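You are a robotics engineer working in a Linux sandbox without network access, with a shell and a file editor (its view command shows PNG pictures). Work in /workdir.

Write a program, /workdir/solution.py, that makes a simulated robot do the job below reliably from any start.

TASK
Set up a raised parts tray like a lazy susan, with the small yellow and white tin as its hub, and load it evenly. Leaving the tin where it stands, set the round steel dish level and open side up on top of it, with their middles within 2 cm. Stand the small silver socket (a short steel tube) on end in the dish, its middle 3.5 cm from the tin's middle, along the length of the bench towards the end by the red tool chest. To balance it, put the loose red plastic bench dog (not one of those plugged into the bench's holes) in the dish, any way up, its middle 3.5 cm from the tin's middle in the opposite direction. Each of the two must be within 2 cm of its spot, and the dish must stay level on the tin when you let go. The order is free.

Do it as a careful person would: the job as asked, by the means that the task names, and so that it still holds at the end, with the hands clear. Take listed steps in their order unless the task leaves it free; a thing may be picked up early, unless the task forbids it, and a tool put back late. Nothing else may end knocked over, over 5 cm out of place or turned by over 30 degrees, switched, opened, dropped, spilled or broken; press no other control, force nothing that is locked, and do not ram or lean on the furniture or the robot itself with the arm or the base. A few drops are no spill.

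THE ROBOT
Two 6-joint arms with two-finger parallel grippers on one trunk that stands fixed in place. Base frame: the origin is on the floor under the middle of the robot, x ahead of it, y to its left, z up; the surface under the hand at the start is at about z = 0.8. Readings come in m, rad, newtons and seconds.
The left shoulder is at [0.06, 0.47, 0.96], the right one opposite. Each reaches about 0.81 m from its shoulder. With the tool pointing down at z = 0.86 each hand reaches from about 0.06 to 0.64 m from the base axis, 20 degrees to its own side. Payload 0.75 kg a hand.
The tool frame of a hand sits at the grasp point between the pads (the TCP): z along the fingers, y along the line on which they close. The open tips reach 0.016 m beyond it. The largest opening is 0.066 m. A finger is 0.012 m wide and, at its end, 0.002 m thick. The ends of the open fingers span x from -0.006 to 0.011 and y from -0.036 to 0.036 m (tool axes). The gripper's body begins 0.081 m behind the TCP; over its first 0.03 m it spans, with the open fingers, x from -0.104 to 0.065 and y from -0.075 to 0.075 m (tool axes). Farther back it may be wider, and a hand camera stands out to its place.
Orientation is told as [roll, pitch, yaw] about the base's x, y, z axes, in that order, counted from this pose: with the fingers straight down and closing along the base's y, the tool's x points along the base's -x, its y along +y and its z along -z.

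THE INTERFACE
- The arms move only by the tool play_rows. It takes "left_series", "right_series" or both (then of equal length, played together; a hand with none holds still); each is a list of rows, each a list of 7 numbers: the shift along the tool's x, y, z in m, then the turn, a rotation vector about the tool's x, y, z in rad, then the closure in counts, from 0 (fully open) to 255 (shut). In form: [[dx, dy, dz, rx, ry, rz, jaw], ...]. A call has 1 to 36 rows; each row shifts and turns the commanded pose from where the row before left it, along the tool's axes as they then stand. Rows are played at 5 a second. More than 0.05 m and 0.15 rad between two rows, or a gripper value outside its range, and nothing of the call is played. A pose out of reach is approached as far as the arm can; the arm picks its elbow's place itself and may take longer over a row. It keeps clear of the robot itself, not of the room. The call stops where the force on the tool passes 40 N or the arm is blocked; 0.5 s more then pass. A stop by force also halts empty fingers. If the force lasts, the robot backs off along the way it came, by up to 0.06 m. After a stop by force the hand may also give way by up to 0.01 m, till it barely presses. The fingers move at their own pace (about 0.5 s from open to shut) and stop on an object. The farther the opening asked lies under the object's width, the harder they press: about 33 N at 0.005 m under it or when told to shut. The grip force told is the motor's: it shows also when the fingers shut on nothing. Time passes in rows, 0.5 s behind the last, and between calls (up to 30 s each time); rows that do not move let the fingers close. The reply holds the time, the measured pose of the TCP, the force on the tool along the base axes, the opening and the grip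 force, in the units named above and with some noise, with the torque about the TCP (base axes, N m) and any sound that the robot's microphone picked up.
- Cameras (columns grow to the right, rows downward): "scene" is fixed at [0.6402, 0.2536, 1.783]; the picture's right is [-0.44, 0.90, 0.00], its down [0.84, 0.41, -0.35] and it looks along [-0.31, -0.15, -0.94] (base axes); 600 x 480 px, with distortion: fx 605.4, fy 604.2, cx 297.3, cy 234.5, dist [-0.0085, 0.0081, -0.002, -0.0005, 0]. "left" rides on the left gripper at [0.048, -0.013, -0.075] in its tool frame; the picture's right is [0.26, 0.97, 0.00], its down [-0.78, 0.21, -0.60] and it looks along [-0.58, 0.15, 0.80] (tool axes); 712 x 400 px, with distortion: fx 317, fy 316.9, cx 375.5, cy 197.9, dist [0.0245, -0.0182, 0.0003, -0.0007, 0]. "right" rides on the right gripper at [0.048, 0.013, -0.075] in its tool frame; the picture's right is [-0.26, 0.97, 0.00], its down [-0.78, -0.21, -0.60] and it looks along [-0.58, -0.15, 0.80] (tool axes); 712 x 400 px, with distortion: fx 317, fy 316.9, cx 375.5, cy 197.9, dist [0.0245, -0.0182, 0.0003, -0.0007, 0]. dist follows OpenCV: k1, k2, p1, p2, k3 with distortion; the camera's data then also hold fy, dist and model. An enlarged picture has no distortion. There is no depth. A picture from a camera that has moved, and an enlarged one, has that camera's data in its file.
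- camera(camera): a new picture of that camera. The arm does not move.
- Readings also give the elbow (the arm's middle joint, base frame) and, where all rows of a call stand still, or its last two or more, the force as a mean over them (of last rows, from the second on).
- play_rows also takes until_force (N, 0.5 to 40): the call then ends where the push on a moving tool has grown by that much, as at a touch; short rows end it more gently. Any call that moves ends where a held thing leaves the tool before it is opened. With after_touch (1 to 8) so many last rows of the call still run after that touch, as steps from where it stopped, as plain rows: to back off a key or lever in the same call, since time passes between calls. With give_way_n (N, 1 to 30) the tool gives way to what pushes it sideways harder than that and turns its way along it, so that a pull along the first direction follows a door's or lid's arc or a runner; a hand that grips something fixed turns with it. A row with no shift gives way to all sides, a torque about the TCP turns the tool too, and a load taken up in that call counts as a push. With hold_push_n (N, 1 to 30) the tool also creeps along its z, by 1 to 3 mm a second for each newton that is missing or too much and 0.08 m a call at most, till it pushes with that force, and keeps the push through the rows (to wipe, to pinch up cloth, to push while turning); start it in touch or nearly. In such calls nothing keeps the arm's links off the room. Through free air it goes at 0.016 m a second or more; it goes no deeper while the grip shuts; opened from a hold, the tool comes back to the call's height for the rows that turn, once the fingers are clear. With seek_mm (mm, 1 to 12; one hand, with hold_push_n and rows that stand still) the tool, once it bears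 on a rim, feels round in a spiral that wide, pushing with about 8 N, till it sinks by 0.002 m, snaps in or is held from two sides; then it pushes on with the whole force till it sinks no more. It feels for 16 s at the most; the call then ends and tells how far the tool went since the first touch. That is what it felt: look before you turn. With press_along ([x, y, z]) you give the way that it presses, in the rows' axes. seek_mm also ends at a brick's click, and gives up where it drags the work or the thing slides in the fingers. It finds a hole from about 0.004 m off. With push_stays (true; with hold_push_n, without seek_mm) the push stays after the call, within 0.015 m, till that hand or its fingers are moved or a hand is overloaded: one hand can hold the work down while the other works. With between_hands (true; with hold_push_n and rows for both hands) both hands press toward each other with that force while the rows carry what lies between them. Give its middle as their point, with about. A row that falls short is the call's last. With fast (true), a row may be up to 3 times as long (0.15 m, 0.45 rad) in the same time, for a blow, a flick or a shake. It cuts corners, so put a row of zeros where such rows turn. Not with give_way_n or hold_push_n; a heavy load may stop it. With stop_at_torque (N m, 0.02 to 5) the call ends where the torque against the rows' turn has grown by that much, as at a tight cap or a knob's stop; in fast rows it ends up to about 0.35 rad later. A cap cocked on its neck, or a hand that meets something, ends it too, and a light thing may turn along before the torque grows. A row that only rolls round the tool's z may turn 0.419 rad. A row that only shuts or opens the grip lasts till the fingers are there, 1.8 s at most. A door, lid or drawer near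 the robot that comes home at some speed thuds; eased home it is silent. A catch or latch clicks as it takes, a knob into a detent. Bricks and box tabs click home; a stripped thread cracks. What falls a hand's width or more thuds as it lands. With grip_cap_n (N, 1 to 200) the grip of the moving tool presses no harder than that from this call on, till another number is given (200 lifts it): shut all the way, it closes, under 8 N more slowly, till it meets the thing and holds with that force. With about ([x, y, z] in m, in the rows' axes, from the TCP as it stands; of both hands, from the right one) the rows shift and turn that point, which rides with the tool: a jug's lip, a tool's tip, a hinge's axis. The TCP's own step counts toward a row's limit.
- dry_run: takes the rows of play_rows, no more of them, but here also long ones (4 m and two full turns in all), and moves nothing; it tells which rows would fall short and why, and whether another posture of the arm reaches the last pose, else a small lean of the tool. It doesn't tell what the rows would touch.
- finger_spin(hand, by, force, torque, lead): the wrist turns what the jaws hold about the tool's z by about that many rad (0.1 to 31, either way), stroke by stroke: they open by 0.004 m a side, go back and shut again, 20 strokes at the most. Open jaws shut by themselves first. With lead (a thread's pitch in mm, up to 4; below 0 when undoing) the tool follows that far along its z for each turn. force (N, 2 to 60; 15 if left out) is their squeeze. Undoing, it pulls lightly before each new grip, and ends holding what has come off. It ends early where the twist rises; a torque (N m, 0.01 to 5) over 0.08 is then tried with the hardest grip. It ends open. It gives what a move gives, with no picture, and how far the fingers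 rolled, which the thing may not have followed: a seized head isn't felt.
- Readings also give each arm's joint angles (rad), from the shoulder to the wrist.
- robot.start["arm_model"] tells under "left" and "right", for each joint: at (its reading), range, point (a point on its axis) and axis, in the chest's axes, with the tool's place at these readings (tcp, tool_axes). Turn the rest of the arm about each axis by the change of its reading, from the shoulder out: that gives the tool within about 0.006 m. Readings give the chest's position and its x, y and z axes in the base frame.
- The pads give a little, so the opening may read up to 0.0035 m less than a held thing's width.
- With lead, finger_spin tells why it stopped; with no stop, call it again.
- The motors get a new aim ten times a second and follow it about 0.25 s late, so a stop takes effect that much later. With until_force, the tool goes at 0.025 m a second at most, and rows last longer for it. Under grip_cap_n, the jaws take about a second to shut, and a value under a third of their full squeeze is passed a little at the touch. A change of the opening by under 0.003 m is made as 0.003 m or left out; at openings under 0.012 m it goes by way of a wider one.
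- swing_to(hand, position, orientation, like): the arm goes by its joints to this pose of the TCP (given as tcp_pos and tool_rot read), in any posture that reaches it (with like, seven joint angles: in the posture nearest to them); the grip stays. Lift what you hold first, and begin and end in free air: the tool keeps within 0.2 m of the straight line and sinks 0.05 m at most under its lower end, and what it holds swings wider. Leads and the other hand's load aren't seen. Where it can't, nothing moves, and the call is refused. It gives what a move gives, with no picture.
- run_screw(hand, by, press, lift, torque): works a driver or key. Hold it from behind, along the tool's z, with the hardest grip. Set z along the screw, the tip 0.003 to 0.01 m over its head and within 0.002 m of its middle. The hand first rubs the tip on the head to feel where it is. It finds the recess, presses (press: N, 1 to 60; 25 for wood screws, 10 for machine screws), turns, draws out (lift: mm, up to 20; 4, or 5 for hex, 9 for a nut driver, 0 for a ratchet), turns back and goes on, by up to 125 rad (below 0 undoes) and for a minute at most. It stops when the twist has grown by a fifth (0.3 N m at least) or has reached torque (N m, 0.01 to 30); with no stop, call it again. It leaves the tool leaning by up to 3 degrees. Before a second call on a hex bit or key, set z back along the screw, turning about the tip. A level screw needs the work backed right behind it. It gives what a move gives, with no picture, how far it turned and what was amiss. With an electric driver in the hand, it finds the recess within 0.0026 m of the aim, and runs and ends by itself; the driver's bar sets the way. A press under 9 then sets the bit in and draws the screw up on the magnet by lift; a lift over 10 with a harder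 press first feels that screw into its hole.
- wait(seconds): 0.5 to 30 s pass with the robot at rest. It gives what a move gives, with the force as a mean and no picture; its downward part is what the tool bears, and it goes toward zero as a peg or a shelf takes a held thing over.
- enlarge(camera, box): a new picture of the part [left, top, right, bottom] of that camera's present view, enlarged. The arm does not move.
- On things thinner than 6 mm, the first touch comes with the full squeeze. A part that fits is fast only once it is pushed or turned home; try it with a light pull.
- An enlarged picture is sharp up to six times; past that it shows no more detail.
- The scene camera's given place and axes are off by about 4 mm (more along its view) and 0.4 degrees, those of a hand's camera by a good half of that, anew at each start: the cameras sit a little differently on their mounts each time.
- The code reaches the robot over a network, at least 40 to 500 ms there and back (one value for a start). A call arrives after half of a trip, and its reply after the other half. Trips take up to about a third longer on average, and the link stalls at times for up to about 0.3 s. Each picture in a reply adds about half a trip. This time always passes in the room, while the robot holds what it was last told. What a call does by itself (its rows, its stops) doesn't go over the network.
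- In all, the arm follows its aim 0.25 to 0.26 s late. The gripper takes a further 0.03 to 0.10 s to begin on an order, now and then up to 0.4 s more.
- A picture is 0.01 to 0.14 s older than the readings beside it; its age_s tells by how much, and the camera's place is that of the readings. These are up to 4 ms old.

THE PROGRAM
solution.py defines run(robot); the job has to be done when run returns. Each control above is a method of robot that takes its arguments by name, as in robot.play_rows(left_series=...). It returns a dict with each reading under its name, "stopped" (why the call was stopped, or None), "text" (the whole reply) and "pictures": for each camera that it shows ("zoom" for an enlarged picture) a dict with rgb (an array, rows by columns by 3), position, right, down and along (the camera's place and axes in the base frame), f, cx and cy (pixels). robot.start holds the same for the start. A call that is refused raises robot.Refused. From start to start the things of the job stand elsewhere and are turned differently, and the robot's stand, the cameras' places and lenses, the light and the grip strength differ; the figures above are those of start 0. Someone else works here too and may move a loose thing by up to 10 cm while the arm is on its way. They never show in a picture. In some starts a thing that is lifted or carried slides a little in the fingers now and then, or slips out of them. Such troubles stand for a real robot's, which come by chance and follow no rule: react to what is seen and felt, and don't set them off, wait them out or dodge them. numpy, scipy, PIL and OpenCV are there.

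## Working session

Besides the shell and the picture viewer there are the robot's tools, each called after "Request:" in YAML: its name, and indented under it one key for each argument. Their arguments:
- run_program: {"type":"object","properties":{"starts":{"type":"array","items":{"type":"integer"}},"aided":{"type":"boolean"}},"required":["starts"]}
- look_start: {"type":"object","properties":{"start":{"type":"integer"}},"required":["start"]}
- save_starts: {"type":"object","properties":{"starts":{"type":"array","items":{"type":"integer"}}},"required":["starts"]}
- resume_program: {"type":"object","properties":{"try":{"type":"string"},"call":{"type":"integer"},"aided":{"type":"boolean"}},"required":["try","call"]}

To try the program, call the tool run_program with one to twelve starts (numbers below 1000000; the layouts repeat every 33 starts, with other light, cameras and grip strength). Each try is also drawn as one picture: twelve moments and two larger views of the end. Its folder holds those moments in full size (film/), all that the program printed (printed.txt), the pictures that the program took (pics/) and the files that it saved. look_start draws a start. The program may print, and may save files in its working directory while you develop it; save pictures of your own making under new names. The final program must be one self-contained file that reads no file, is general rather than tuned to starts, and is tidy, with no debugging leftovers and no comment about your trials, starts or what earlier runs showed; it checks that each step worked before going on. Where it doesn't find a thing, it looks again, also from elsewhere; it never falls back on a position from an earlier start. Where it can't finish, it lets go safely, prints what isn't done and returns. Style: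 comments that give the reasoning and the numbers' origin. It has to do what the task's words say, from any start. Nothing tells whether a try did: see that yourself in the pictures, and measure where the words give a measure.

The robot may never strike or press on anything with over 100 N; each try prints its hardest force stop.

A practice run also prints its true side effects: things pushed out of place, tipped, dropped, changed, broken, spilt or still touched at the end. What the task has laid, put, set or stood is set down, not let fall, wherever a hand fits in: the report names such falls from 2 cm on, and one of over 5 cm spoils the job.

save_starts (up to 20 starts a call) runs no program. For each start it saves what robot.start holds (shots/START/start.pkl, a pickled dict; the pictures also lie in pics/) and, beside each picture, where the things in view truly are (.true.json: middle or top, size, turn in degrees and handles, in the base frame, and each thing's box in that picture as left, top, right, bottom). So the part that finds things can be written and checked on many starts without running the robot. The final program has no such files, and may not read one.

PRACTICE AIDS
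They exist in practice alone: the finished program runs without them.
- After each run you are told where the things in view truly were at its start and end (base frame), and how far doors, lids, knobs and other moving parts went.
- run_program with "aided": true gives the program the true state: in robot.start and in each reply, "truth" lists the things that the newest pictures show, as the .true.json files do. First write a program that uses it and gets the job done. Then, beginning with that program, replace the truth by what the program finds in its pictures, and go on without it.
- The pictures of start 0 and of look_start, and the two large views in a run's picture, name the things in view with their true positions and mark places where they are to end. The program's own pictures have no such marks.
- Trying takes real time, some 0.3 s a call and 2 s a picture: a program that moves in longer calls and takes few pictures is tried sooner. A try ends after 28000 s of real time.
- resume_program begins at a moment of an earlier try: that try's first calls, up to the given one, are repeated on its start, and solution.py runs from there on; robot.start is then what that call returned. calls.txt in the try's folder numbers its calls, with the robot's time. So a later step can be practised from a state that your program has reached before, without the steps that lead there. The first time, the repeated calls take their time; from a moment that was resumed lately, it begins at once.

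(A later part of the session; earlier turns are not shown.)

```bash
cd /workdir && cat src/5_job.py
```

```text
# The robot stands at the bench's long edge, and the red tool chest is at the end on its left.
TO_CHEST = np.array([0.0, 1.0, 0.0])
OFFSETS = {"dish": 0 * TO_CHEST, "socket": SPOT_RADIUS * TO_CHEST, "dog": -SPOT_RADIUS * TO_CHEST}
LOADS = ("dog", "socket")            # in this order: a falling socket could knock the light dog off the bench
HIGH = BENCH + 0.17                  # a TCP at this height passes over the loaded dish on the tin
BOTH_REACH = np.array([0.25, 0, BENCH])          # the nearer to this, the better both hands get at a place
ROUNDS = 14                          # the job takes 4 to 7 when nothing goes wrong


class Survey:
    """Where the four things are, and the ways to find that out."""

    def __init__(self, robot):
        self.robot = robot
        self.overview = View(robot.start["pictures"]["scene"])
        self.grain = GrainMap()
        self.hands = [Hand(robot, side, self.grain) for side in ("left", "right")]
        self.things = {}                 # each thing as last seen
        self.close_ups = {}              # the picture in which it was last found
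        self.fixtures = None             # where the bench was grey and red at first, but for the four things
        self.random = np.random.default_rng(0)

    def others(self, name):
        return [thing for thing in self.things.values() if thing.name != name]

    def travel(self, hand, goal, speed=0.2):
        things = self.others(hand.held.name if hand.held else None)
        hand.follow(route(hand, hand.pose, goal, hand.held, hand.opening, things), speed)

    def park(self, hand):
        """Fold an arm back over the platform, out of the scene camera's view and the other arm's way."""
        inward = -np.sign(hand.shoulder[1])
        rest = Pose(hand.shoulder + [0, 0.25 * inward, 0.09], attitude(inward * np.pi / 2))
        if apart(hand.pose.place, rest.place) > 0.04:
            if self.things or hand.pose.place[2] < HIGH:
                self.travel(hand, rest)
            hand.swing(rest)

    def enlarge(self, centre, factor):
        size = np.array([self.overview.width, self.overview.height])
        box = np.rint(size / factor)
        corner = np.clip(np.rint(centre - box / 2), 0, size - box)
        return View(self.robot.enlarge(camera="scene", box=[int(v) for v in (*corner, *corner + box)])["pictures"]["zoom"])

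    def close_up(self, name, place):
        return self.enlarge(self.overview.project(place), 3.5 if name == "dish" else 6)

    def tiles(self):
        """Threefold enlargements of the bench within reach; they also go into the grain map."""
        size = np.array([self.overview.width, self.overview.height])
        views = []
        for i, j in np.ndindex(3, 3):
            pixels = (np.array(list(np.ndindex(5, 5))) / 4 + (i, j)) * size / 3
            x, y, _ = self.overview.on_level(pixels, BENCH).T
            if np.any((x > 0.28) & (x < 0.7) & (np.abs(y) < 0.65)):
                views.append(self.enlarge(pixels.mean(0), 2.9))
                self.grain.add(views[-1])
        return views

    def peer(self, place, unlike=None):
        """A hand's picture of a place from 0.2 m to one side, low enough to see under the raised dish.

        The view is mostly along the bench, where there is wood to match; chance varies it from
        time to time. unlike: an earlier view, from which this one is to differ by 60 degrees.
        """
        tools = [Pose(turn(yaw * UP) @ [-0.2, 0, HIGH] + place * [1, 1, 0], attitude(yaw)) for yaw in YAWS]
        costs = np.array([hand.strain(tools) for hand in self.hands]) ** 2 + 0.5 * np.abs(np.cos(YAWS))
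        if unlike:
            costs += 2 * (apart(stacked(tools)[0], place + 0.2 * unit((unlike.pose.place - place) * [1, 1, 0])) < 0.2)
        side, index = np.unravel_index(np.argmin(costs + 0.15 * self.random.random(costs.shape)), costs.shape)
        hand = self.hands[side]
        hand.set_openings(WIDEST)
        self.travel(hand, tools[index])
        view = hand.look()
        self.park(hand)
        if hand.located:
            self.grain.add(view)
        return view

    def support_under(self, name, view, near):
        """The height of the surface that a thing seen towards near stands on."""
        below = self.things.get({"dish": "tin", "tin": None}.get(name, "dish"))
        if below:
            height = below.top if name == "dish" else below.foot + FLOOR_HEIGHT
            if apart(view.on_level(view.project(near), height + 0.02), below.place) < DISH_RADIUS:
                return height
        return BENCH

    def is_fixture(self, name, place):
        """Whether something else of this thing's colour was there from the first: a hole, a pen, a crank."""
        cell = np.abs(SEARCH_X - place[0]).argmin(), np.abs(SEARCH_Y - place[1]).argmin()
        return self.fixtures is not None and self.fixtures[int(name == "dog")][cell]

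    def is_possible(self, thing):
        """Fixtures, the dog's peg and the dish's wall all have edges like the socket's; it cannot be inside them."""
        if thing.name != "socket":
            return True
        core = thing.to_world(rod(0.004, -0.01, 0.01))
        return (all(other.distance(core).min() > 0 for other in self.others("socket"))
                and (thing.is_raised or not self.is_fixture("socket", thing.place)))

    def candidates(self, name, tiles, side_views):
        """Fits of a thing wherever it may be, at ever greater effort, each with its picture."""
        def closely(places):
            for place in places:
                view = self.close_up(name, place)
                yield fit_resting(name, [view], place, self.support_under(name, view, place), 0.005), view

        def new(views, count):
            return [place for place in sightings(name, views) if not self.is_fixture(name, place)][:count]

        yield from closely(new(tiles(), 6))
        if name == "socket" and "dish" in self.things:
            yield from closely(sockets_in(self.things["dish"], self.close_ups["dish"], 4))
        # From the side, something beyond the bench may pass for a thing on it; a second view tells them apart.
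        for view in side_views():
            for place in new([view], 2):
                support = self.support_under(name, view, place)
                thing = fit_resting(name, [view], place, support, 0.005)
                if thing.certainty > 0:
                    yield fit_resting(name, [view, self.peer(thing.place, view)], thing.place, support, 0.005), view

    def find(self, name, tiles, side_views):
        """A thing where it was last seen or put, if the picture bears that out; else the best fit anywhere."""
        best = faint = None
        if name in self.things:
            last = self.things[name]
            view = self.close_ups[name] = self.close_up(name, last.place)
            same = refine_resting(last, [view], 0.004)
            best = fit_resting(name, [view], last.place, self.support_under(name, view, last.place), 0.005)
            # From one side, the dog on its peg and on its head look much alike; so a change must fit clearly better.
            if apart(same.place, last.place) < 0.015 and same.fit > best.fit - 0.06:
                if same.certainty > 0:
                    return same
                faint = same if same.certainty > -0.5 else None      # will do if it is nowhere else
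            if not self.is_possible(best):
                best = None
            elif best.certainty > 1:
                return best
        for thing, view in self.candidates(name, tiles, side_views):
            if self.is_possible(thing) and (not best or thing.certainty > best.certainty):
                best, self.close_ups[name] = thing, view
                if best.certainty > 1:
                    break
        return best if best and best.certainty > 0 else faint

    def check_tin(self):
        """Measure the tin under the dish, from the side; where it can't be made out, the last measure stands."""
        dish = self.things["dish"]
        view = self.peer(dish.place)
        guesses = [self.things["tin"]] + [Thing.resting("tin", place, BENCH) for place in dish.place + ring(0.015, 0, 6)[1:]]
        tin = max((refine(guess, [view], (0.006, 0.006, 0), rate=rate_tin_foot) for guess in guesses), key=lambda tin: tin.fit)
        if tin.fit > 0.6 and apart(tin.place, self.things["tin"].place) > 0.004:
            self.things["tin"] = tin

    def survey(self):
        """Find all four things afresh; one that is nowhere to be seen is forgotten."""
        tiles = functools.cache(self.tiles)
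        side_views = functools.cache(lambda: [self.peer(np.array([0.45, y, BENCH])) for y in (-0.5, -0.17, 0.17, 0.5)])
        for name in ("dish", "tin", "dog", "socket"):
            if name == "tin" and "dish" in self.things and self.things["dish"].is_raised:
                continue                 # it is under the dish
            thing = self.find(name, tiles, side_views)
            self.things.pop(name, None)
            if thing:
                self.things[name] = thing
        if len(self.things) == 4 and self.fixtures is None:
            for tile, thing in itertools.product(tiles(), self.things.values()):
                tile.hide(thing.points)
            maps = colours(tiles(), level_grid(SEARCH_X, SEARCH_Y, BENCH + LOAD_HEIGHT))
            self.fixtures = [blur(colour, 1) > 0.5 for colour in maps[:2]]


class Job(Survey):
    """The choice of each next move, and the handling."""

    def __init__(self, robot):
        super().__init__(robot)
        self.tin_checked = False         # whether the tin was measured since the dish came onto it
        self.stuck = set()               # loads that no hand could get at while the dish was up
        self.unset = set()               # things that were lifted and not set down since; a fall doesn't count

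    def spot(self, name):
        """Where a thing belongs: the point of the tin's top or the dish's floor under its middle."""
        tin = self.things["tin"]
        return tin.place + OFFSETS[name] + UP * (TIN_HEIGHT / 2 + (name != "dish") * FLOOR_HEIGHT)

    def is_done(self, name):
        """Whether a thing is at its spot, with 6 mm of the tolerance kept for the error of measuring it."""
        if name not in self.things or "tin" not in self.things or name in self.unset:
            return False
        thing, spot = self.things[name], self.spot(name)
        return (apart(thing.place, spot) < TOLERANCE - 0.006 and abs(thing.foot - spot[2]) < 0.01
                and (name == "dog" or thing.lean < 0.1))

    def left_to_do(self):
        return [name for name in ("dish",) + LOADS if not self.is_done(name)]

    # Choosing the next move

    def raised_dish(self):
        return Thing.resting("dish", self.spot("dish"), self.spot("dish")[2])

    def is_hidden(self, places):
        """Whether the dish, when it is on the tin, hides each of these places from the scene camera."""
        dish = self.raised_dish()
        return apart(self.overview.on_level(self.overview.project(places), dish.top), dish.place) < DISH_RADIUS

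    def free_spots(self, name, near):
        """Spots of bare wood in plain view, 7 cm apart and with 4 cm of room round a thing; the nearest first."""
        radius = DISH_RADIUS if name == "dish" else 0.035
        spots = level_grid(np.arange(0.3, 0.53, 0.02), np.arange(-0.56, 0.57, 0.02), BENCH).reshape(-1, 3)
        discs = spots[:, None] + np.vstack([ring(r, 0) for r in np.linspace(0, radius, 4)])
        keep = (self.grain.is_wood(discs).mean(1) > 0.97) & ~self.is_hidden(discs).any(1)
        for thing in self.others(name) + [self.raised_dish()]:
            keep &= apart(spots, thing.place) > radius + 0.04 + apart(thing.points, thing.place).max()
        chosen = []
        for spot in sorted(spots[keep], key=lambda spot: apart(spot, near)):
            if all(apart(spot, other) > 0.07 for other in chosen):
                chosen.append(spot)
        return chosen

    def plan_aside(self, name):
        """The cheapest move that takes a thing down to the bench."""
        thing = self.things[name]
        plans = [best_plan(self.hands, thing, spot, self.others(name)) for spot in self.free_spots(name, thing.place)[:10]]
        return min(filter(None, plans), key=lambda plan: plan.cost, default=None)

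    def plan_for(self, name):
        """The next move that brings a thing towards its spot: straight there, or to a better place on the bench."""
        if name not in self.things:
            return None
        thing, spot, later = self.things[name], self.spot(name), self.others(name)
        must_move = False
        if name != "dish" and not self.is_done("dish"):
            later = [self.raised_dish() if other.name == "dish" else other for other in later]
            must_move = name in self.stuck or self.is_hidden(thing.place + ring(0.03, 0)).any()
        best = None if must_move else best_plan(self.hands, thing, spot, later)
        # Handling a thing once more counts as 1, and no way by the bench comes under 2.5 in all.
        least = best.cost if best else np.inf
        for tried, halt in enumerate(self.free_spots(name, BOTH_REACH)):
            if best and (least < 2.5 or tried >= 6):
                break
            first = best_plan(self.hands, thing, halt, self.others(name))
            if first:
                # Where the spot is not one more move away, a place counts by how well the thing is taken up there.
                second = best_plan(self.hands, first.result, spot, later)
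                again = None if second else best_plan(self.hands, first.result, halt, self.others(name))
                cost = first.cost + 1 + (second.cost if second else 20 + again.cost if again else np.inf)
                if cost < least:
                    best, least = first, cost
        return best

    def moves(self):
        """The moves that could come next, best first; None for one that no hand can make.

        The dish goes up before the loads, but after any load that has to change places on the bench.
        If a load ends up hidden or out of reach beside the raised dish, the dish comes down again.
        It is only ever moved after it was emptied.
        """
        in_dish = [name for name in LOADS if name in self.things and self.things[name].is_raised]
        plans = {name: self.plan_for(name) for name in LOADS if not self.is_done(name)}
        if self.is_done("dish"):
            self.stuck = {name for name in plans if not plans[name]}
            yield from (plans.get(name) for name in in_dish)
            if not self.stuck:
                yield from plans.values()
        yield from (self.plan_aside(name) for name in in_dish)
        yield from (plan for plan in plans.values() if plan and plan.spot[2] == BENCH)
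        if self.is_done("dish"):
            yield self.plan_aside("dish")
        elif not self.stuck:
            yield self.plan_for("dish")

    def next_plan(self):
        missing = [name for name in PARTS if name not in self.things]
        plan = "tin" not in missing and "dish" not in missing and next(filter(None, self.moves()), None)
        if not plan:
            raise Setback(f"the {missing[0]} is not to be seen" if missing else "no hand can make the next move")
        self.stuck.discard(plan.thing.name)
        return plan

    # Handling

    def confirm(self, thing, view):
        """Fit a resting thing to a new picture; it must still be where it was, and about as plain to see."""
        sight_lines = np.linspace(view.pose.place, thing.points, 40)[:-2]
        for other in self.others(thing.name):
            if not thing.is_raised and other.distance(sight_lines).min() < 0.001:
                view.hide(other.points)
        seen = refine_resting(thing, [view], 0.003)
        if seen.fit < 0.65 * thing.fit or apart(seen.place, thing.place) > 0.01:
            raise Setback(f"the {thing.name} is not where it was")
        self.things[thing.name] = seen
        return seen

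    def pick(self, plan):
        hand, name = plan.hand, plan.thing.name
        hand.failures.append(plan.grasp)             # until it has worked
        hand.set_openings(WIDEST)
        self.travel(hand, plan.grasp.tool.backed(HOVER))
        view = hand.look()
        if not hand.errors.any():
            raise Setback(f"the {hand.side} hand's picture does not match the bench")

        # Seen from two sides, the way the thing rests is certain; and the arm's errors are now known.
        thing = fit_resting(name, [self.close_ups[name], view], plan.thing.place, plan.thing.foot, 0.003)
        thing = self.confirm(replace(thing, fit=max(thing.fit, 0.8 * plan.thing.fit)), view)
        hand.failures.pop()
        plan = best_plan([hand], thing, plan.spot, self.others(name)) or replace(plan, cost=np.inf)
        hand.failures.append(plan.grasp)
        if plan.cost == np.inf:
            raise Setback(f"the {hand.side} hand cannot take the {name}")

        grip = thing.relative(plan.grasp.tool)
        hand.set_openings(plan.grasp.opening)
        self.travel(hand, plan.grasp.tool.backed(0.06), 0.1)
        for distance in (0.03, 0):
            thing = self.confirm(thing, hand.look())
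            hand.move(thing.carry(grip).backed(distance), 0.05)
        thing = self.confirm(thing, hand.look())
        if np.linalg.norm(hand.pose.place - thing.carry(grip).place) > 0.003:
            hand.move(thing.carry(grip), 0.03)

        hand.grip(plan.grasp.width)
        if not hand.grips or abs(hand.opening - plan.grasp.width) > 0.006:
            raise Setback(f"the fingers have not closed on the {name}")
        # The fingers have slid it along their closing line, to the middle.
        held = hand.pose.relative(thing)
        hand.held = held.shifted(held.carry(grip).to_world(PINCH) * [0, -1, 0])
        hand.failures.pop()
        self.unset.add(name)
        hand.follow([hand.pose.shifted(0.02 * UP)], 0.05)
        self.check_hold(hand)

    def check_hold(self, hand):
        """See that the thing is still held, and whether it has slid down or turned between the fingers.

        The dark socket does not show well enough in the fingers for that; lowering it by touch allows for a slide.
        """
        name = hand.held.name
        if not hand.grips:
            raise Setback(f"the {name} has slipped out")
        views = [hand.look()]
        if name == "socket":
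            return
        thing, pinch = hand.pose.carry(hand.held), hand.pose.carry(Pose(PINCH))
        if name == "dish":
            views.append(self.close_up(name, thing.place))
        still = refine(thing, views, (0.0008, 0.0008, 0.0008), (0.01, 0.01, 0.01), pinch, 6)
        down = unit(pinch.axes[:, 1] * pinch.axes[2, 1] - UP)         # along the pads
        droop = 0.08 if name == "dish" else 0.02
        slid = max((refine(thing.shifted(slide * down), views, (0.003, 0.001, 0.004), (droop, 0.1, 0.02), pinch, 12)
                    for slide in (0, 0.012)), key=lambda thing: thing.fit)
        hand.held = hand.pose.relative(slid if slid.fit > still.fit + 0.04 else still)

    def set_down(self, hand, spot):
        name = hand.held.name
        tool, _ = best_set_down(hand, hand.pose, hand.held, spot, self.others(name))
        if not tool:
            raise Setback(f"the {hand.side} hand cannot set the {name} down")

        # Halt short of the spot and before the climb, to see how the thing is held. The climb is then made in one go.
        speed = 0.12 if name == "dish" else 0.2
        way = route(hand, hand.pose, tool.shifted(CLEARANCE[name] * UP), hand.held, hand.opening, self.others(name))
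        carried = [pose.carry(hand.held) for pose in way]
        halt = max([0] + [i for i, thing in enumerate(carried) if apart(thing.place, spot) > 0.13 and thing.foot < BENCH + 0.06])
        if halt:
            hand.follow(way[:halt + 1], speed)
            self.check_hold(hand)
        if name == "dish" and spot[2] > BENCH:
            # The arm may hide the tin now, but bare wood in its place is a sure sign.
            view = self.close_up("tin", spot)
            if view.sample(view.wood, (spot + ring(0.025, 0))[None]).mean() > 0.5:
                raise Setback("the tin is not where it was")
        tool = min(set_downs(hand.held, spot, YAWS), key=tool.angle_to)
        self.travel(hand, tool.shifted(CLEARANCE[name] * UP), speed)
        self.check_hold(hand)
        tool = min(set_downs(hand.held, spot, YAWS), key=tool.angle_to)
        hand.move(tool.shifted(0.018 * UP), 0.04)
        hand.look()
        tool = min(set_downs(hand.held, spot, YAWS), key=tool.angle_to)

        # In free air the hand keeps within 3 mm of its aim; 4.5 mm behind it, the thing rests with a few newtons.
        for height in np.arange(0.014, -0.023, -0.003):
            hand.follow([tool.shifted(height * UP)], 0.02, learn=0)
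            if hand.pose.place[2] > tool.place[2] + height + 0.0045:
                break
        else:
            raise Setback(f"the {name} finds nothing to rest on")
        self.things[name] = tool.carry(hand.held)
        self.unset.discard(name)
        self.withdraw(hand)

    def withdraw(self, hand):
        """Let go of whatever rests between the fingers, and draw them back along their length."""
        if hand.grips:
            hand.let_go()
        if hand.pose.place[2] < HIGH:
            hand.follow([hand.pose.backed(distance) for distance in (0.01, 0.03, 0.06)], 0.06)

    def clear_hands(self):
        """Put a thing that is still held back on the bench, and park both arms."""
        for hand in self.hands:
            if hand.held and hand.grips:
                name = hand.held.name
                origin = self.things[name].place * [1, 1, 0] + BENCH * UP
                spots = (spot for spot in self.free_spots(name, origin)
                         if best_set_down(hand, hand.pose, hand.held, spot, self.others(name))[0])
                self.set_down(hand, next(spots, origin))
            hand.held = None
            if hand.pose.place[2] < BENCH + 0.13 or hand.grips:
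                self.withdraw(hand)
            self.park(hand)

    def run(self):
        idle = 0                         # rounds in a row in which no move was to be found
        for rounds_left in reversed(range(ROUNDS)):
            try:
                self.clear_hands()
                self.survey()
                if self.is_done("dish") and not self.tin_checked:
                    self.check_tin()
                    self.tin_checked = True
                if not self.left_to_do() or not rounds_left or idle == 2:
                    break
                idle += 1
                plan = self.next_plan()
                idle = 0
                self.tin_checked = plan.thing.name != "dish" and self.is_done("dish")
                self.pick(plan)
                self.set_down(plan.hand, plan.spot)
            except (Setback, self.robot.Refused) as setback:
                print(f"Setback: {setback}.")
        if self.left_to_do():
            print(f"Not done: the {' and the '.join(self.left_to_do())}.")
        else:
            print("The dish is on the tin, with the socket and the dog at their spots.")


def run(robot):
    Job(robot).run()
```

```bash
cd /workdir && cat src/3_arm.py && cat src/1_geometry.py
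```

```text
class Hand:
    """One arm: its geometry, its moves, and its camera.

    Its six angles are the azimuth, the upper arm's lean from the vertical, the elbow's bend,
    the forearm's roll, the wrist's pitch and the tool's spin. Angles are those that the
    motors read; poses are true ones, in the map's frame.
    """

    # The arm's errors are an offset of each joint and a shift of the map against the base.
    # How large they may be at first, and how much they may change from look to look:
    FIRST_DOUBT = np.array([20, 15, 15, 50, 30, 50, 10, 10, 4]) / 1000
    DRIFT = np.array([2, 2, 2, 5, 5, 5, 0.5, 0.5, 0.5]) / 1000

    def __init__(self, robot, side, grain):
        self.robot, self.side, self.grain = robot, side, grain
        points = np.array(robot.start["arm_model"][side]["point"]) + robot.start["chest position"]
        self.shoulder = points[1]
        self.upper, self.fore = np.linalg.norm(points[[3, 5]] - points[[1, 3]], axis=1)
        self.errors, self.doubt = np.zeros(9), np.diag(self.FIRST_DOUBT ** 2)
        self.located = False             # whether the last look was matched to the map
        self.sag = np.zeros(6)           # what the joints trail beyond the usual, as under a load
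        self.jaw = 0
        self.held = None                 # the thing in the fingers, in the tool's frame
        self.failures = []               # grasps that did not work out
        self.take(robot.start)
        self.aim = self.forward(self.joints)         # the commanded pose

        # The camera sits some 2 mm off its given place; the fingertips in its picture tell how.
        view = View(robot.start["pictures"][side])
        view.pose = self.forward(self.joints).relative(view.pose)
        tips = [fingertip_outline(self.opening, finger) for finger in (1, -1)]
        shift, fit = search(lambda shifts, fineness: np.mean(
            [view.support(tip + shifts[:, None], 4 ** (1 - fineness))[0] for tip in tips], 0), np.full(3, 0.003), 12, 600)
        self.mount = view.pose.shifted(-shift * (fit > 0.45))

    def take(self, reply):
        axes = Rotation.from_euler("xyz", reply[self.side + "_tool_rot"]).as_matrix() @ FINGERS_DOWN
        self.joints = self.inverse([Pose(np.array(reply[self.side + "_tcp_pos"], float), axes)])[0]
        self.motors = reply[self.side + "_joint angles"]
        self.opening = reply[self.side + "_width"]
        self.squeeze = reply[self.side + "_finger_force"]

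    def forward(self, angles):
        """The tool's pose for a flawless arm."""
        upper, fore = Rotation.from_euler("ZY", [angles[:2], [angles[0], angles[1] + angles[2]]]).as_matrix()
        axes = fore @ Rotation.from_euler("ZYZ", angles[3:]).as_matrix()
        return Pose(self.shoulder + self.upper * upper[:, 2] + self.fore * fore[:, 2] + WRIST * axes[:, 2], axes)

    def inverse(self, poses, shift=0):
        """A flawless arm's angles for each pose; its elbow is straight for those out of reach."""
        places, axes = stacked(poses)
        wrist = places - shift - WRIST * axes[:, :, 2] - self.shoulder
        azimuth = np.arctan2(wrist[:, 1], wrist[:, 0])
        bend = np.arccos(np.clip((np.sum(wrist ** 2, 1) - self.upper ** 2 - self.fore ** 2)
                                 / (2 * self.upper * self.fore), -1, 1))
        lean = (np.arctan2(apart(wrist, 0), wrist[:, 2])
                - np.arctan2(self.fore * np.sin(bend), self.upper + self.fore * np.cos(bend)))
        forearm = Rotation.from_euler("ZY", np.stack([azimuth, lean + bend], -1))
        return np.column_stack([azimuth, lean, bend, (forearm.inv() * Rotation.from_matrix(axes)).as_euler("ZYZ")])

    def pose_with(self, errors):
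        return self.forward(self.joints + errors[:6]).shifted(errors[6:])

    @property
    def pose(self):
        return self.pose_with(self.errors)

    def angles(self, poses):
        return self.inverse(poses, self.errors[6:]) - self.errors[:6]

    def strain(self, poses):
        """For each pose: 0 in an easy posture, rising to 1 at the edge of what the arm can do.

        The edges are the joints' ranges; a straight wrist, near which the arm sticks; and an elbow
        bent by under 0.45 rad, where its friction alone reads as the 40 N that stop a move.
        """
        _, lean, bend, roll, pitch, spin = self.angles(poses).T
        return np.max([0 * lean, (lean - 1.2) / 0.2, (0.9 - bend) / 0.45, (bend - 2.5) / 0.3, (np.abs(roll) - 0.9) / 0.8,
                       (0.6 - pitch) / 0.35, (pitch - 1.9) / 0.25, (np.abs(spin) - 2.2) / 0.7], 0)

    def play(self, rows):
        """Play rows; a stop by force, a blocked arm or a lost load ends the step."""
        for first in range(0, len(rows), 36):
            reply = self.robot.play_rows(**{self.side + "_series": rows[first:first + 36]})
            self.take(reply)
            if reply["stopped"]:
                self.aim = self.forward(self.joints)
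                raise Setback(f"the {self.side} arm was stopped: {reply['stopped']}")

    def swing(self, goal):
        """Go to a pose in free air. Unlike rows, this sets the commanded pose outright."""
        self.aim, self.sag = self.forward(self.angles([goal])[0]), np.zeros(6)
        self.take(self.robot.swing_to(
            hand=self.side, position=self.aim.place.tolist(), like=list(self.motors),
            orientation=Rotation.from_matrix(self.aim.axes @ FINGERS_DOWN).as_euler("xyz").tolist()))

    def dead_band(self, angles):
        """The middle and half width of the range of command minus reading in which each joint stays put.

        Measured by moving each joint to and fro; the shoulder's weight and friction grow with the reach.
        """
        reach = self.upper * np.sin(angles[1]) + self.fore * np.sin(angles[1] + angles[2])
        return (np.array([0, 6 - 65 * reach, -8, 0, 0, 0]) / 1000 + self.sag,
                np.array([2.5, 4 + 37 * reach, 10, 4, 6, 3]) / 1000)

    def rows_to(self, angles, seconds=0.0):
        """Rows that take the command to these angles, each within the limits of 0.05 m and 0.15 rad."""
        goal = self.forward(angles)
        shift, twist = self.aim.to_local(goal.place), turn_vector(self.aim.axes.T @ goal.axes)
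        count = int(max(5 * seconds, np.linalg.norm(shift) / 0.048, np.linalg.norm(twist) / 0.145)) + 1
        self.aim = goal
        return [[*(shift @ turn(twist * k / count) / count).tolist(), *(twist / count).tolist(), self.jaw]
                for k in range(count)]

    def follow(self, poses, speed, learn=0.6):
        """Go through poses at about this speed, with each joint's command ahead by its dead band."""
        now, rows = self.joints, []
        lead = self.inverse([self.aim])[0] - now
        for angles in self.angles(poses):
            middle, half = self.dead_band(angles)
            way = np.sign(angles - now) * (np.abs(angles - now) > 0.002)      # the encoders' step is 1.5 mrad
            lead = np.where(way, middle + way * half, np.clip(lead, middle - half, middle + half))
            rows = rows or self.rows_to(now + lead)          # take up the slack first, so that all joints start together
            before, now = now, np.where(way, angles, now)
            rows += self.rows_to(now + lead, np.linalg.norm(self.forward(now).place - self.forward(before).place) / speed)
        self.play(rows)
        self.sag = np.clip(self.sag + learn * np.abs(way) * (now - self.joints), -0.03, 0.03)

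    def move(self, goal, speed):
        """A short straight move, made good until it is within 2.5 mm; each move scatters by about 1 mm."""
        for _ in range(3):
            self.follow([goal], speed)
            if np.linalg.norm(self.pose.place - goal.place) < 0.0025:
                return

    def set_openings(self, *openings):
        """Put the fingers at these openings, one a row; the opening is linear in the counts.

        First the command goes to the middle of each dead band. At the band's edge a joint creeps
        on by half a millimetre a second, and a hand that presses down would drop as it opens.
        """
        self.sag = np.zeros(6)
        rows = self.rows_to(self.joints + self.dead_band(self.joints)[0])
        for opening in openings:
            self.jaw = int(np.clip(np.rint(255 * (1 - opening / WIDEST)), 0, 255))
            rows.append([0, 0, 0, 0, 0, 0, self.jaw])
        self.play(rows)

    def grip(self, width):
        """Close in 4 mm steps, so that the first finger to touch slides the thing over and does not tip it.

        The last 13 mm go in one step: small steps there leave a thin wall in a weak grip.
        """
        self.set_openings(*np.arange(self.opening - 0.004, max(width - 0.002, 0.013), -0.004), 0)

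    def let_go(self):
        self.held = None
        self.set_openings(*self.opening + np.linspace(PLAY / 4, PLAY, 4))

    @property
    def grips(self):
        """Whether the fingers squeeze something; the thinnest thing, the dish's wall, reads 2 mm."""
        return self.jaw == 255 and self.opening > 0.001

    def look(self):
        """A picture; where its wood matches the map, it also corrects the arm's pose."""
        view = View(self.robot.camera(camera=self.side)["pictures"][self.side])
        view.pose = self.mount
        for finger in (1, -1):
            for hull in finger_hulls(self.opening, finger):
                view.hide(hull)
        view.pose = self.pose.carry(self.mount)
        # The pose is known to a degree or so once the arm was located, and to 6 degrees before.
        camera = self.grain.locate(view, (0.02, 0.004)) if self.located else None
        for spin in (0, -0.06, 0.06, -0.12, 0.12):
            if camera is None:
                guess = self.pose.carry(Pose(np.zeros(3), turn(spin * UP))).carry(self.mount)
                camera = self.grain.locate(view.seen_from(guess), (0.06, 0.02))
        self.located = camera is not None
        if self.located:
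            view.pose = camera
            self.correct(camera.carry(self.mount.inverse()))
        return view

    def correct(self, true):
        """Share a measured pose out among the arm's errors (a step of a Kalman filter)."""
        def misses(errors):
            pose = self.pose_with(errors)
            return np.r_[pose.place - true.place, WRIST * turn_vector(pose.axes @ true.axes.T)]

        self.doubt = self.doubt + np.diag(self.DRIFT ** 2)
        for _ in range(3):
            slopes = approx_fprime(self.errors, misses, 1e-6)
            gain = self.doubt @ slopes.T @ np.linalg.inv(slopes @ self.doubt @ slopes.T + 1e-8 * np.eye(6))
            self.errors = self.errors - gain @ misses(self.errors)
        self.doubt -= gain @ slopes @ self.doubt
"""Set the steel dish on the tin, then load it with the bench dog and the socket.

The program works in rounds: survey the bench, pick the next thing that is not
at its spot, plan a grasp and a set-down that are in reach and clear of
everything else, and carry them out. Every round begins with a new survey, so a
thing that was moved, has slipped or stands badly is simply dealt with again.

The arms' readings are off by several degrees and millimetres. The wood of the
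bench top corrects them: the scene camera maps its grain, and each picture of a
hand camera is matched to that map. All places below are in the map's frame,
which is the base frame as the scene camera gives it. Units are m and rad.
"""
import copy
import functools
import itertools
from dataclasses import dataclass, field, replace

import cv2
import numpy as np
from scipy.optimize import approx_fprime, least_squares
from scipy.spatial.transform import Rotation

BENCH = 0.80                         # height of the bench top
UP = np.array([0.0, 0.0, 1.0])
FINGERS_DOWN = np.diag([-1.0, 1.0, -1.0])    # the tool's axes at roll = pitch = yaw = 0

# The task's measures.
SPOT_RADIUS = 0.035
TOLERANCE = 0.02

# Sizes of the things, measured in close-up pictures.
TIN_RADIUS, TIN_HEIGHT = 0.037, 0.072
STICKER_RADIUS, STICKER_HEIGHT = 0.011, 0.069     # the yellow dot on the tin's lid
LABEL_HEIGHT = 0.0075                             # where its label begins, with a yellow band
DISH_RADIUS, DISH_HEIGHT = 0.075, 0.042
FLOOR_RADIUS, FLOOR_HEIGHT = 0.063, 0.014         # the dish's floor lies on a thick foot
BEAD, SHEET = 0.0018, 0.002                       # the radius of its rolled rim; its wall's thickness
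WALL_SLOPE = np.arctan2(DISH_RADIUS - BEAD - FLOOR_RADIUS, DISH_HEIGHT - FLOOR_HEIGHT)
SOCKET_RADIUS, SOCKET_HEIGHT, BORE_RADIUS = 0.009, 0.028, 0.0069
HEAD = np.array([0.044, 0.027, 0.016])            # the dog is this block on a round peg
PEG_RADIUS, DOG_HEIGHT = 0.0095, 0.041
HEAD_MIDDLE = UP * (DOG_HEIGHT - HEAD[2]) / 2

# The gripper, from the robot's description.
WIDEST = 0.066
PINCH = np.array([0.003, 0, 0.011])  # the fingers toe in, so they hold here, 5 mm behind their tips
PLAY = 0.024                         # the fingers open this much wider than the thing
WRIST = 0.2                          # from the wrist's middle to the TCP (arm model)


class Setback(Exception):
    """A step did not work out; the next round starts again from a survey."""


def turn(vector):
    """Rotation matrices of rotation vectors."""
    return Rotation.from_rotvec(vector).as_matrix()


def turn_vector(matrix):
    return Rotation.from_matrix(matrix).as_rotvec()


def unit(vector):
    return vector / (np.linalg.norm(vector, axis=-1, keepdims=True) + 1e-12)


def apart(a, b):
    """Horizontal distance."""
    return np.linalg.norm((np.asarray(a) - b)[..., :2], axis=-1)


def ramp(value, low, high):
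    return np.clip((value - low) / (high - low), 0, 1)


def blur(image, sigma):
    return cv2.GaussianBlur(image, (0, 0), sigma)


def attitude(yaw, tilt=0.0, roll=0.0):
    """Tool axes: fingers down, tilted forward about the closing line, rolled sideways, yawed."""
    return turn(yaw * UP) @ turn([roll, 0, 0]) @ turn([0, -tilt, 0]) @ FINGERS_DOWN


@dataclass
class Pose:
    """A place, and three axes as the columns of a matrix."""
    place: np.ndarray
    axes: np.ndarray = field(default_factory=lambda: np.eye(3))

    def to_world(self, points):
        return self.place + np.asarray(points) @ self.axes.T

    def to_local(self, points):
        return (np.asarray(points) - self.place) @ self.axes

    def carry(self, local):
        """Where a pose given in this frame lies in the world."""
        return replace(local, place=self.to_world(local.place), axes=self.axes @ local.axes)

    def relative(self, pose):
        """A world pose as seen from this frame."""
        return replace(pose, place=self.to_local(pose.place), axes=self.axes.T @ pose.axes)

    def inverse(self):
        return Pose(-self.place @ self.axes, self.axes.T)

    def shifted(self, shift):
        return replace(self, place=self.place + shift)

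    def backed(self, distance):
        return self.shifted(-distance * self.axes[:, 2])

    def angle_to(self, other):
        return np.linalg.norm(turn_vector(self.axes.T @ other.axes))


def stacked(poses):
    return np.array([pose.place for pose in poses]), np.array([pose.axes for pose in poses])


def placed(points, places, axes):
    """Local points at each of many poses."""
    return places[:, None] + points @ axes.transpose(0, 2, 1)


def ring(radius, height, count=24):
    """A closed circle about the z axis, anticlockwise from above."""
    angle = np.linspace(0, 2 * np.pi, count + 1)
    return np.stack([radius * np.cos(angle), radius * np.sin(angle), np.full(count + 1, height)], -1)


def block(half_x, half_y, low, high):
    return np.array([[x, y, z] for x in (-half_x, half_x) for y in (-half_y, half_y) for z in (low, high)])


def rod(radius, low, high, count=12):
    return np.vstack([ring(radius, low, count), ring(radius, high, count)])


# Each thing as convex parts about its middle, with its own z along its axis.
# The dog's head has rounded corners, hence two blocks that each fall short by 2 mm.
PARTS = {
    "tin": [rod(TIN_RADIUS, -TIN_HEIGHT / 2, TIN_HEIGHT / 2)],
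    "dish": [np.vstack([ring(DISH_RADIUS, DISH_HEIGHT / 2), ring(FLOOR_RADIUS, -DISH_HEIGHT / 2)])],
    "socket": [rod(SOCKET_RADIUS, -SOCKET_HEIGHT / 2, SOCKET_HEIGHT / 2)],
    "dog": [np.vstack([block(HEAD[0] / 2 - x, HEAD[1] / 2 - y, DOG_HEIGHT / 2 - HEAD[2], DOG_HEIGHT / 2)
                       for x, y in ((0, 0.002), (0.002, 0))]),
            rod(PEG_RADIUS, -DOG_HEIGHT / 2, DOG_HEIGHT / 2 - HEAD[2])],
}

# How each thing can rest, as a turn from upright. The dog: on its peg, on its head, on a
# long side, on a short side, or leaning on a short side's edge and the peg's end.
RESTS = {
    "tin": [[0, 0, 0]],
    "dish": [[0, 0, 0]],
    "socket": [[0, 0, 0], [np.pi / 2, 0, 0]],
    "dog": [[0, 0, 0], [np.pi, 0, 0], [np.pi / 2, 0, 0], [0, np.pi / 2, 0],
            [0, np.pi / 2 - np.arctan2(HEAD[0] / 2 - PEG_RADIUS, DOG_HEIGHT - HEAD[2]), 0]],
}

# For each thing: the fit that an unrelated pattern can reach, and the fit of a plain view of the thing.
# In the dish the socket has no wood round it to stand out from, so both are lower there.
FITS = {"dish": (0.4, 0.6), "tin": (0.35, 0.5), "dog": (0.65, 0.8),
        "socket": (0.65, 0.87), "socket in the dish": (0.48, 0.68)}


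def rod_distance(points, radius, low, high):
    radial = np.hypot(points[..., 0], points[..., 1]) - radius
    axial = np.abs(points[..., 2] - (low + high) / 2) - (high - low) / 2
    return np.hypot(np.maximum(radial, 0), np.maximum(axial, 0)) + np.minimum(np.maximum(radial, axial), 0)


@dataclass
class Thing(Pose):
    """One of the four things at a pose (of its middle), and how well a picture bore that out."""
    name: str = ""
    fit: float = 0.0

    @classmethod
    def resting(cls, name, where, support, rest=(0, 0, 0), yaw=0.0):
        return cls(np.array([where[0], where[1], 0.0]), turn(yaw * UP) @ turn(rest), name).set_on(support)

    def set_on(self, support):
        return self.shifted(UP * (support - self.foot))

    @property
    def points(self):
        return self.to_world(np.vstack(PARTS[self.name]))

    @property
    def foot(self):
        return self.points[:, 2].min()

    @property
    def top(self):
        return self.points[:, 2].max()

    @property
    def is_raised(self):
        """Whether it stands on the tin or in the dish."""
        return self.foot > BENCH + 0.005

    @property
    def lean(self):
        """Angle between the thing's axis and the vertical, either way up."""
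        return np.arccos(min(1.0, abs(self.axes[2, 2])))

    @property
    def certainty(self):
        """The fit on the scale of FITS, from 0 to 1."""
        low, high = FITS["socket in the dish" if self.name == "socket" and self.is_raised else self.name]
        return (self.fit - low) / (high - low)

    def distance(self, points):
        """From the thing's surface to each point; below zero inside."""
        local = self.to_local(points)
        if self.name == "tin":
            return rod_distance(local, TIN_RADIUS, -TIN_HEIGHT / 2, TIN_HEIGHT / 2)
        if self.name == "socket":
            return rod_distance(local, SOCKET_RADIUS, -SOCKET_HEIGHT / 2, SOCKET_HEIGHT / 2)
        if self.name == "dog":
            over = np.abs(local - HEAD_MIDDLE) - HEAD / 2
            head = np.linalg.norm(np.maximum(over, 0), axis=-1) + np.minimum(over.max(-1), 0)
            return np.minimum(head, rod_distance(local, PEG_RADIUS, -DOG_HEIGHT / 2, HEAD_MIDDLE[2]))
        # The dish: its foot, and its wall as a thin cone from the floor's edge to the rim.
        floor = FLOOR_HEIGHT - DISH_HEIGHT / 2
        wall = np.array([DISH_RADIUS - BEAD - FLOOR_RADIUS, DISH_HEIGHT - FLOOR_HEIGHT])
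        section = np.stack([np.hypot(local[..., 0], local[..., 1]) - FLOOR_RADIUS, local[..., 2] - floor], -1)
        nearest = np.clip(section @ wall / (wall @ wall), 0, 1)[..., None] * wall
        return np.minimum(np.linalg.norm(section - nearest, axis=-1) - 0.001,
                          rod_distance(local, FLOOR_RADIUS, -DISH_HEIGHT / 2, floor))


# A finger's sections, measured in side views: place along the tool's z, half width,
# and how far its inner and outer faces lie beyond half the opening.
FINGER = np.array([[0.016, 0.005, 0.000, 0.002], [0.008, 0.008, 0.000, 0.005], [0.000, 0.010, 0.001, 0.009],
                   [-0.010, 0.013, 0.002, 0.013], [-0.020, 0.016, 0.002, 0.017], [-0.030, 0.019, 0.003, 0.022],
                   [-0.042, 0.026, 0.004, 0.025], [-0.055, 0.029, 0.005, 0.025]])


def finger_points(opening, side):
    return np.array([[PINCH[0] + x * half, side * (opening / 2 + face), z] for z, half, inner, outer in FINGER
                     for x in (-1, 0, 1) for face in (inner, outer)])


def fingertip_outline(opening, side):
    """A fingertip's silhouette as its own hand's camera sees it (fitted to that camera's pictures)."""
    corners = np.array([[12.2, 15.1, -8.4], [8.2, 0.4, 16.0], [-1.9, 0.3, 16.0], [-10.9, 2.9, -8.4]]) / 1000
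    line = np.vstack([np.linspace(a, b, 16, endpoint=False) for a, b in zip(corners, corners[1:])])
    return (line + [0, opening / 2, 0]) * [1, side, 1]


def sheet_points(xs, ys, z):
    return np.array([[x, y, z] for x in xs for y in ys])


# The faces of the hand's body that look towards the fingertips, from the same side views.
BODY = np.vstack([
    sheet_points((-0.02, 0, 0.02), np.linspace(-0.078, 0.078, 11), -0.067),       # finger rail
    sheet_points((-0.038, 0.032), np.linspace(-0.078, 0.078, 7), -0.088),         # its back plate
    sheet_points((0.04, 0.054, 0.065), (-0.024, -0.008, 0.008, 0.024), -0.072),   # camera
    sheet_points((-0.117, -0.1), (-0.027, 0, 0.027), -0.097),                     # bracket opposite it
    sheet_points((-0.08, -0.06), (-0.027, 0, 0.027), -0.108),
    ring(0.04, -0.14, 8), ring(0.045, -WRIST, 8)])                                # wrist


def hand_points(opening):
    return np.vstack([finger_points(opening, 1), finger_points(opening, -1), BODY])


def finger_hulls(opening, side):
    """Two convex bodies that cover a finger in its own hand's pictures: its blade and its holder."""
    blade = [[PINCH[0] + x * half, inner, z] for z, half, inner, _ in FINGER for x in (-1, 1)] + [[0.0165, 0.031, -0.035]]
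    holder = [[x, y, z] for x in (-0.03, 0.022) for y in (0.008, 0.036) for z in (-0.04, -0.06)]
    return [(np.array(part) + [0, opening / 2, 0]) * [1, side, 1] for part in (blade, holder)]
```

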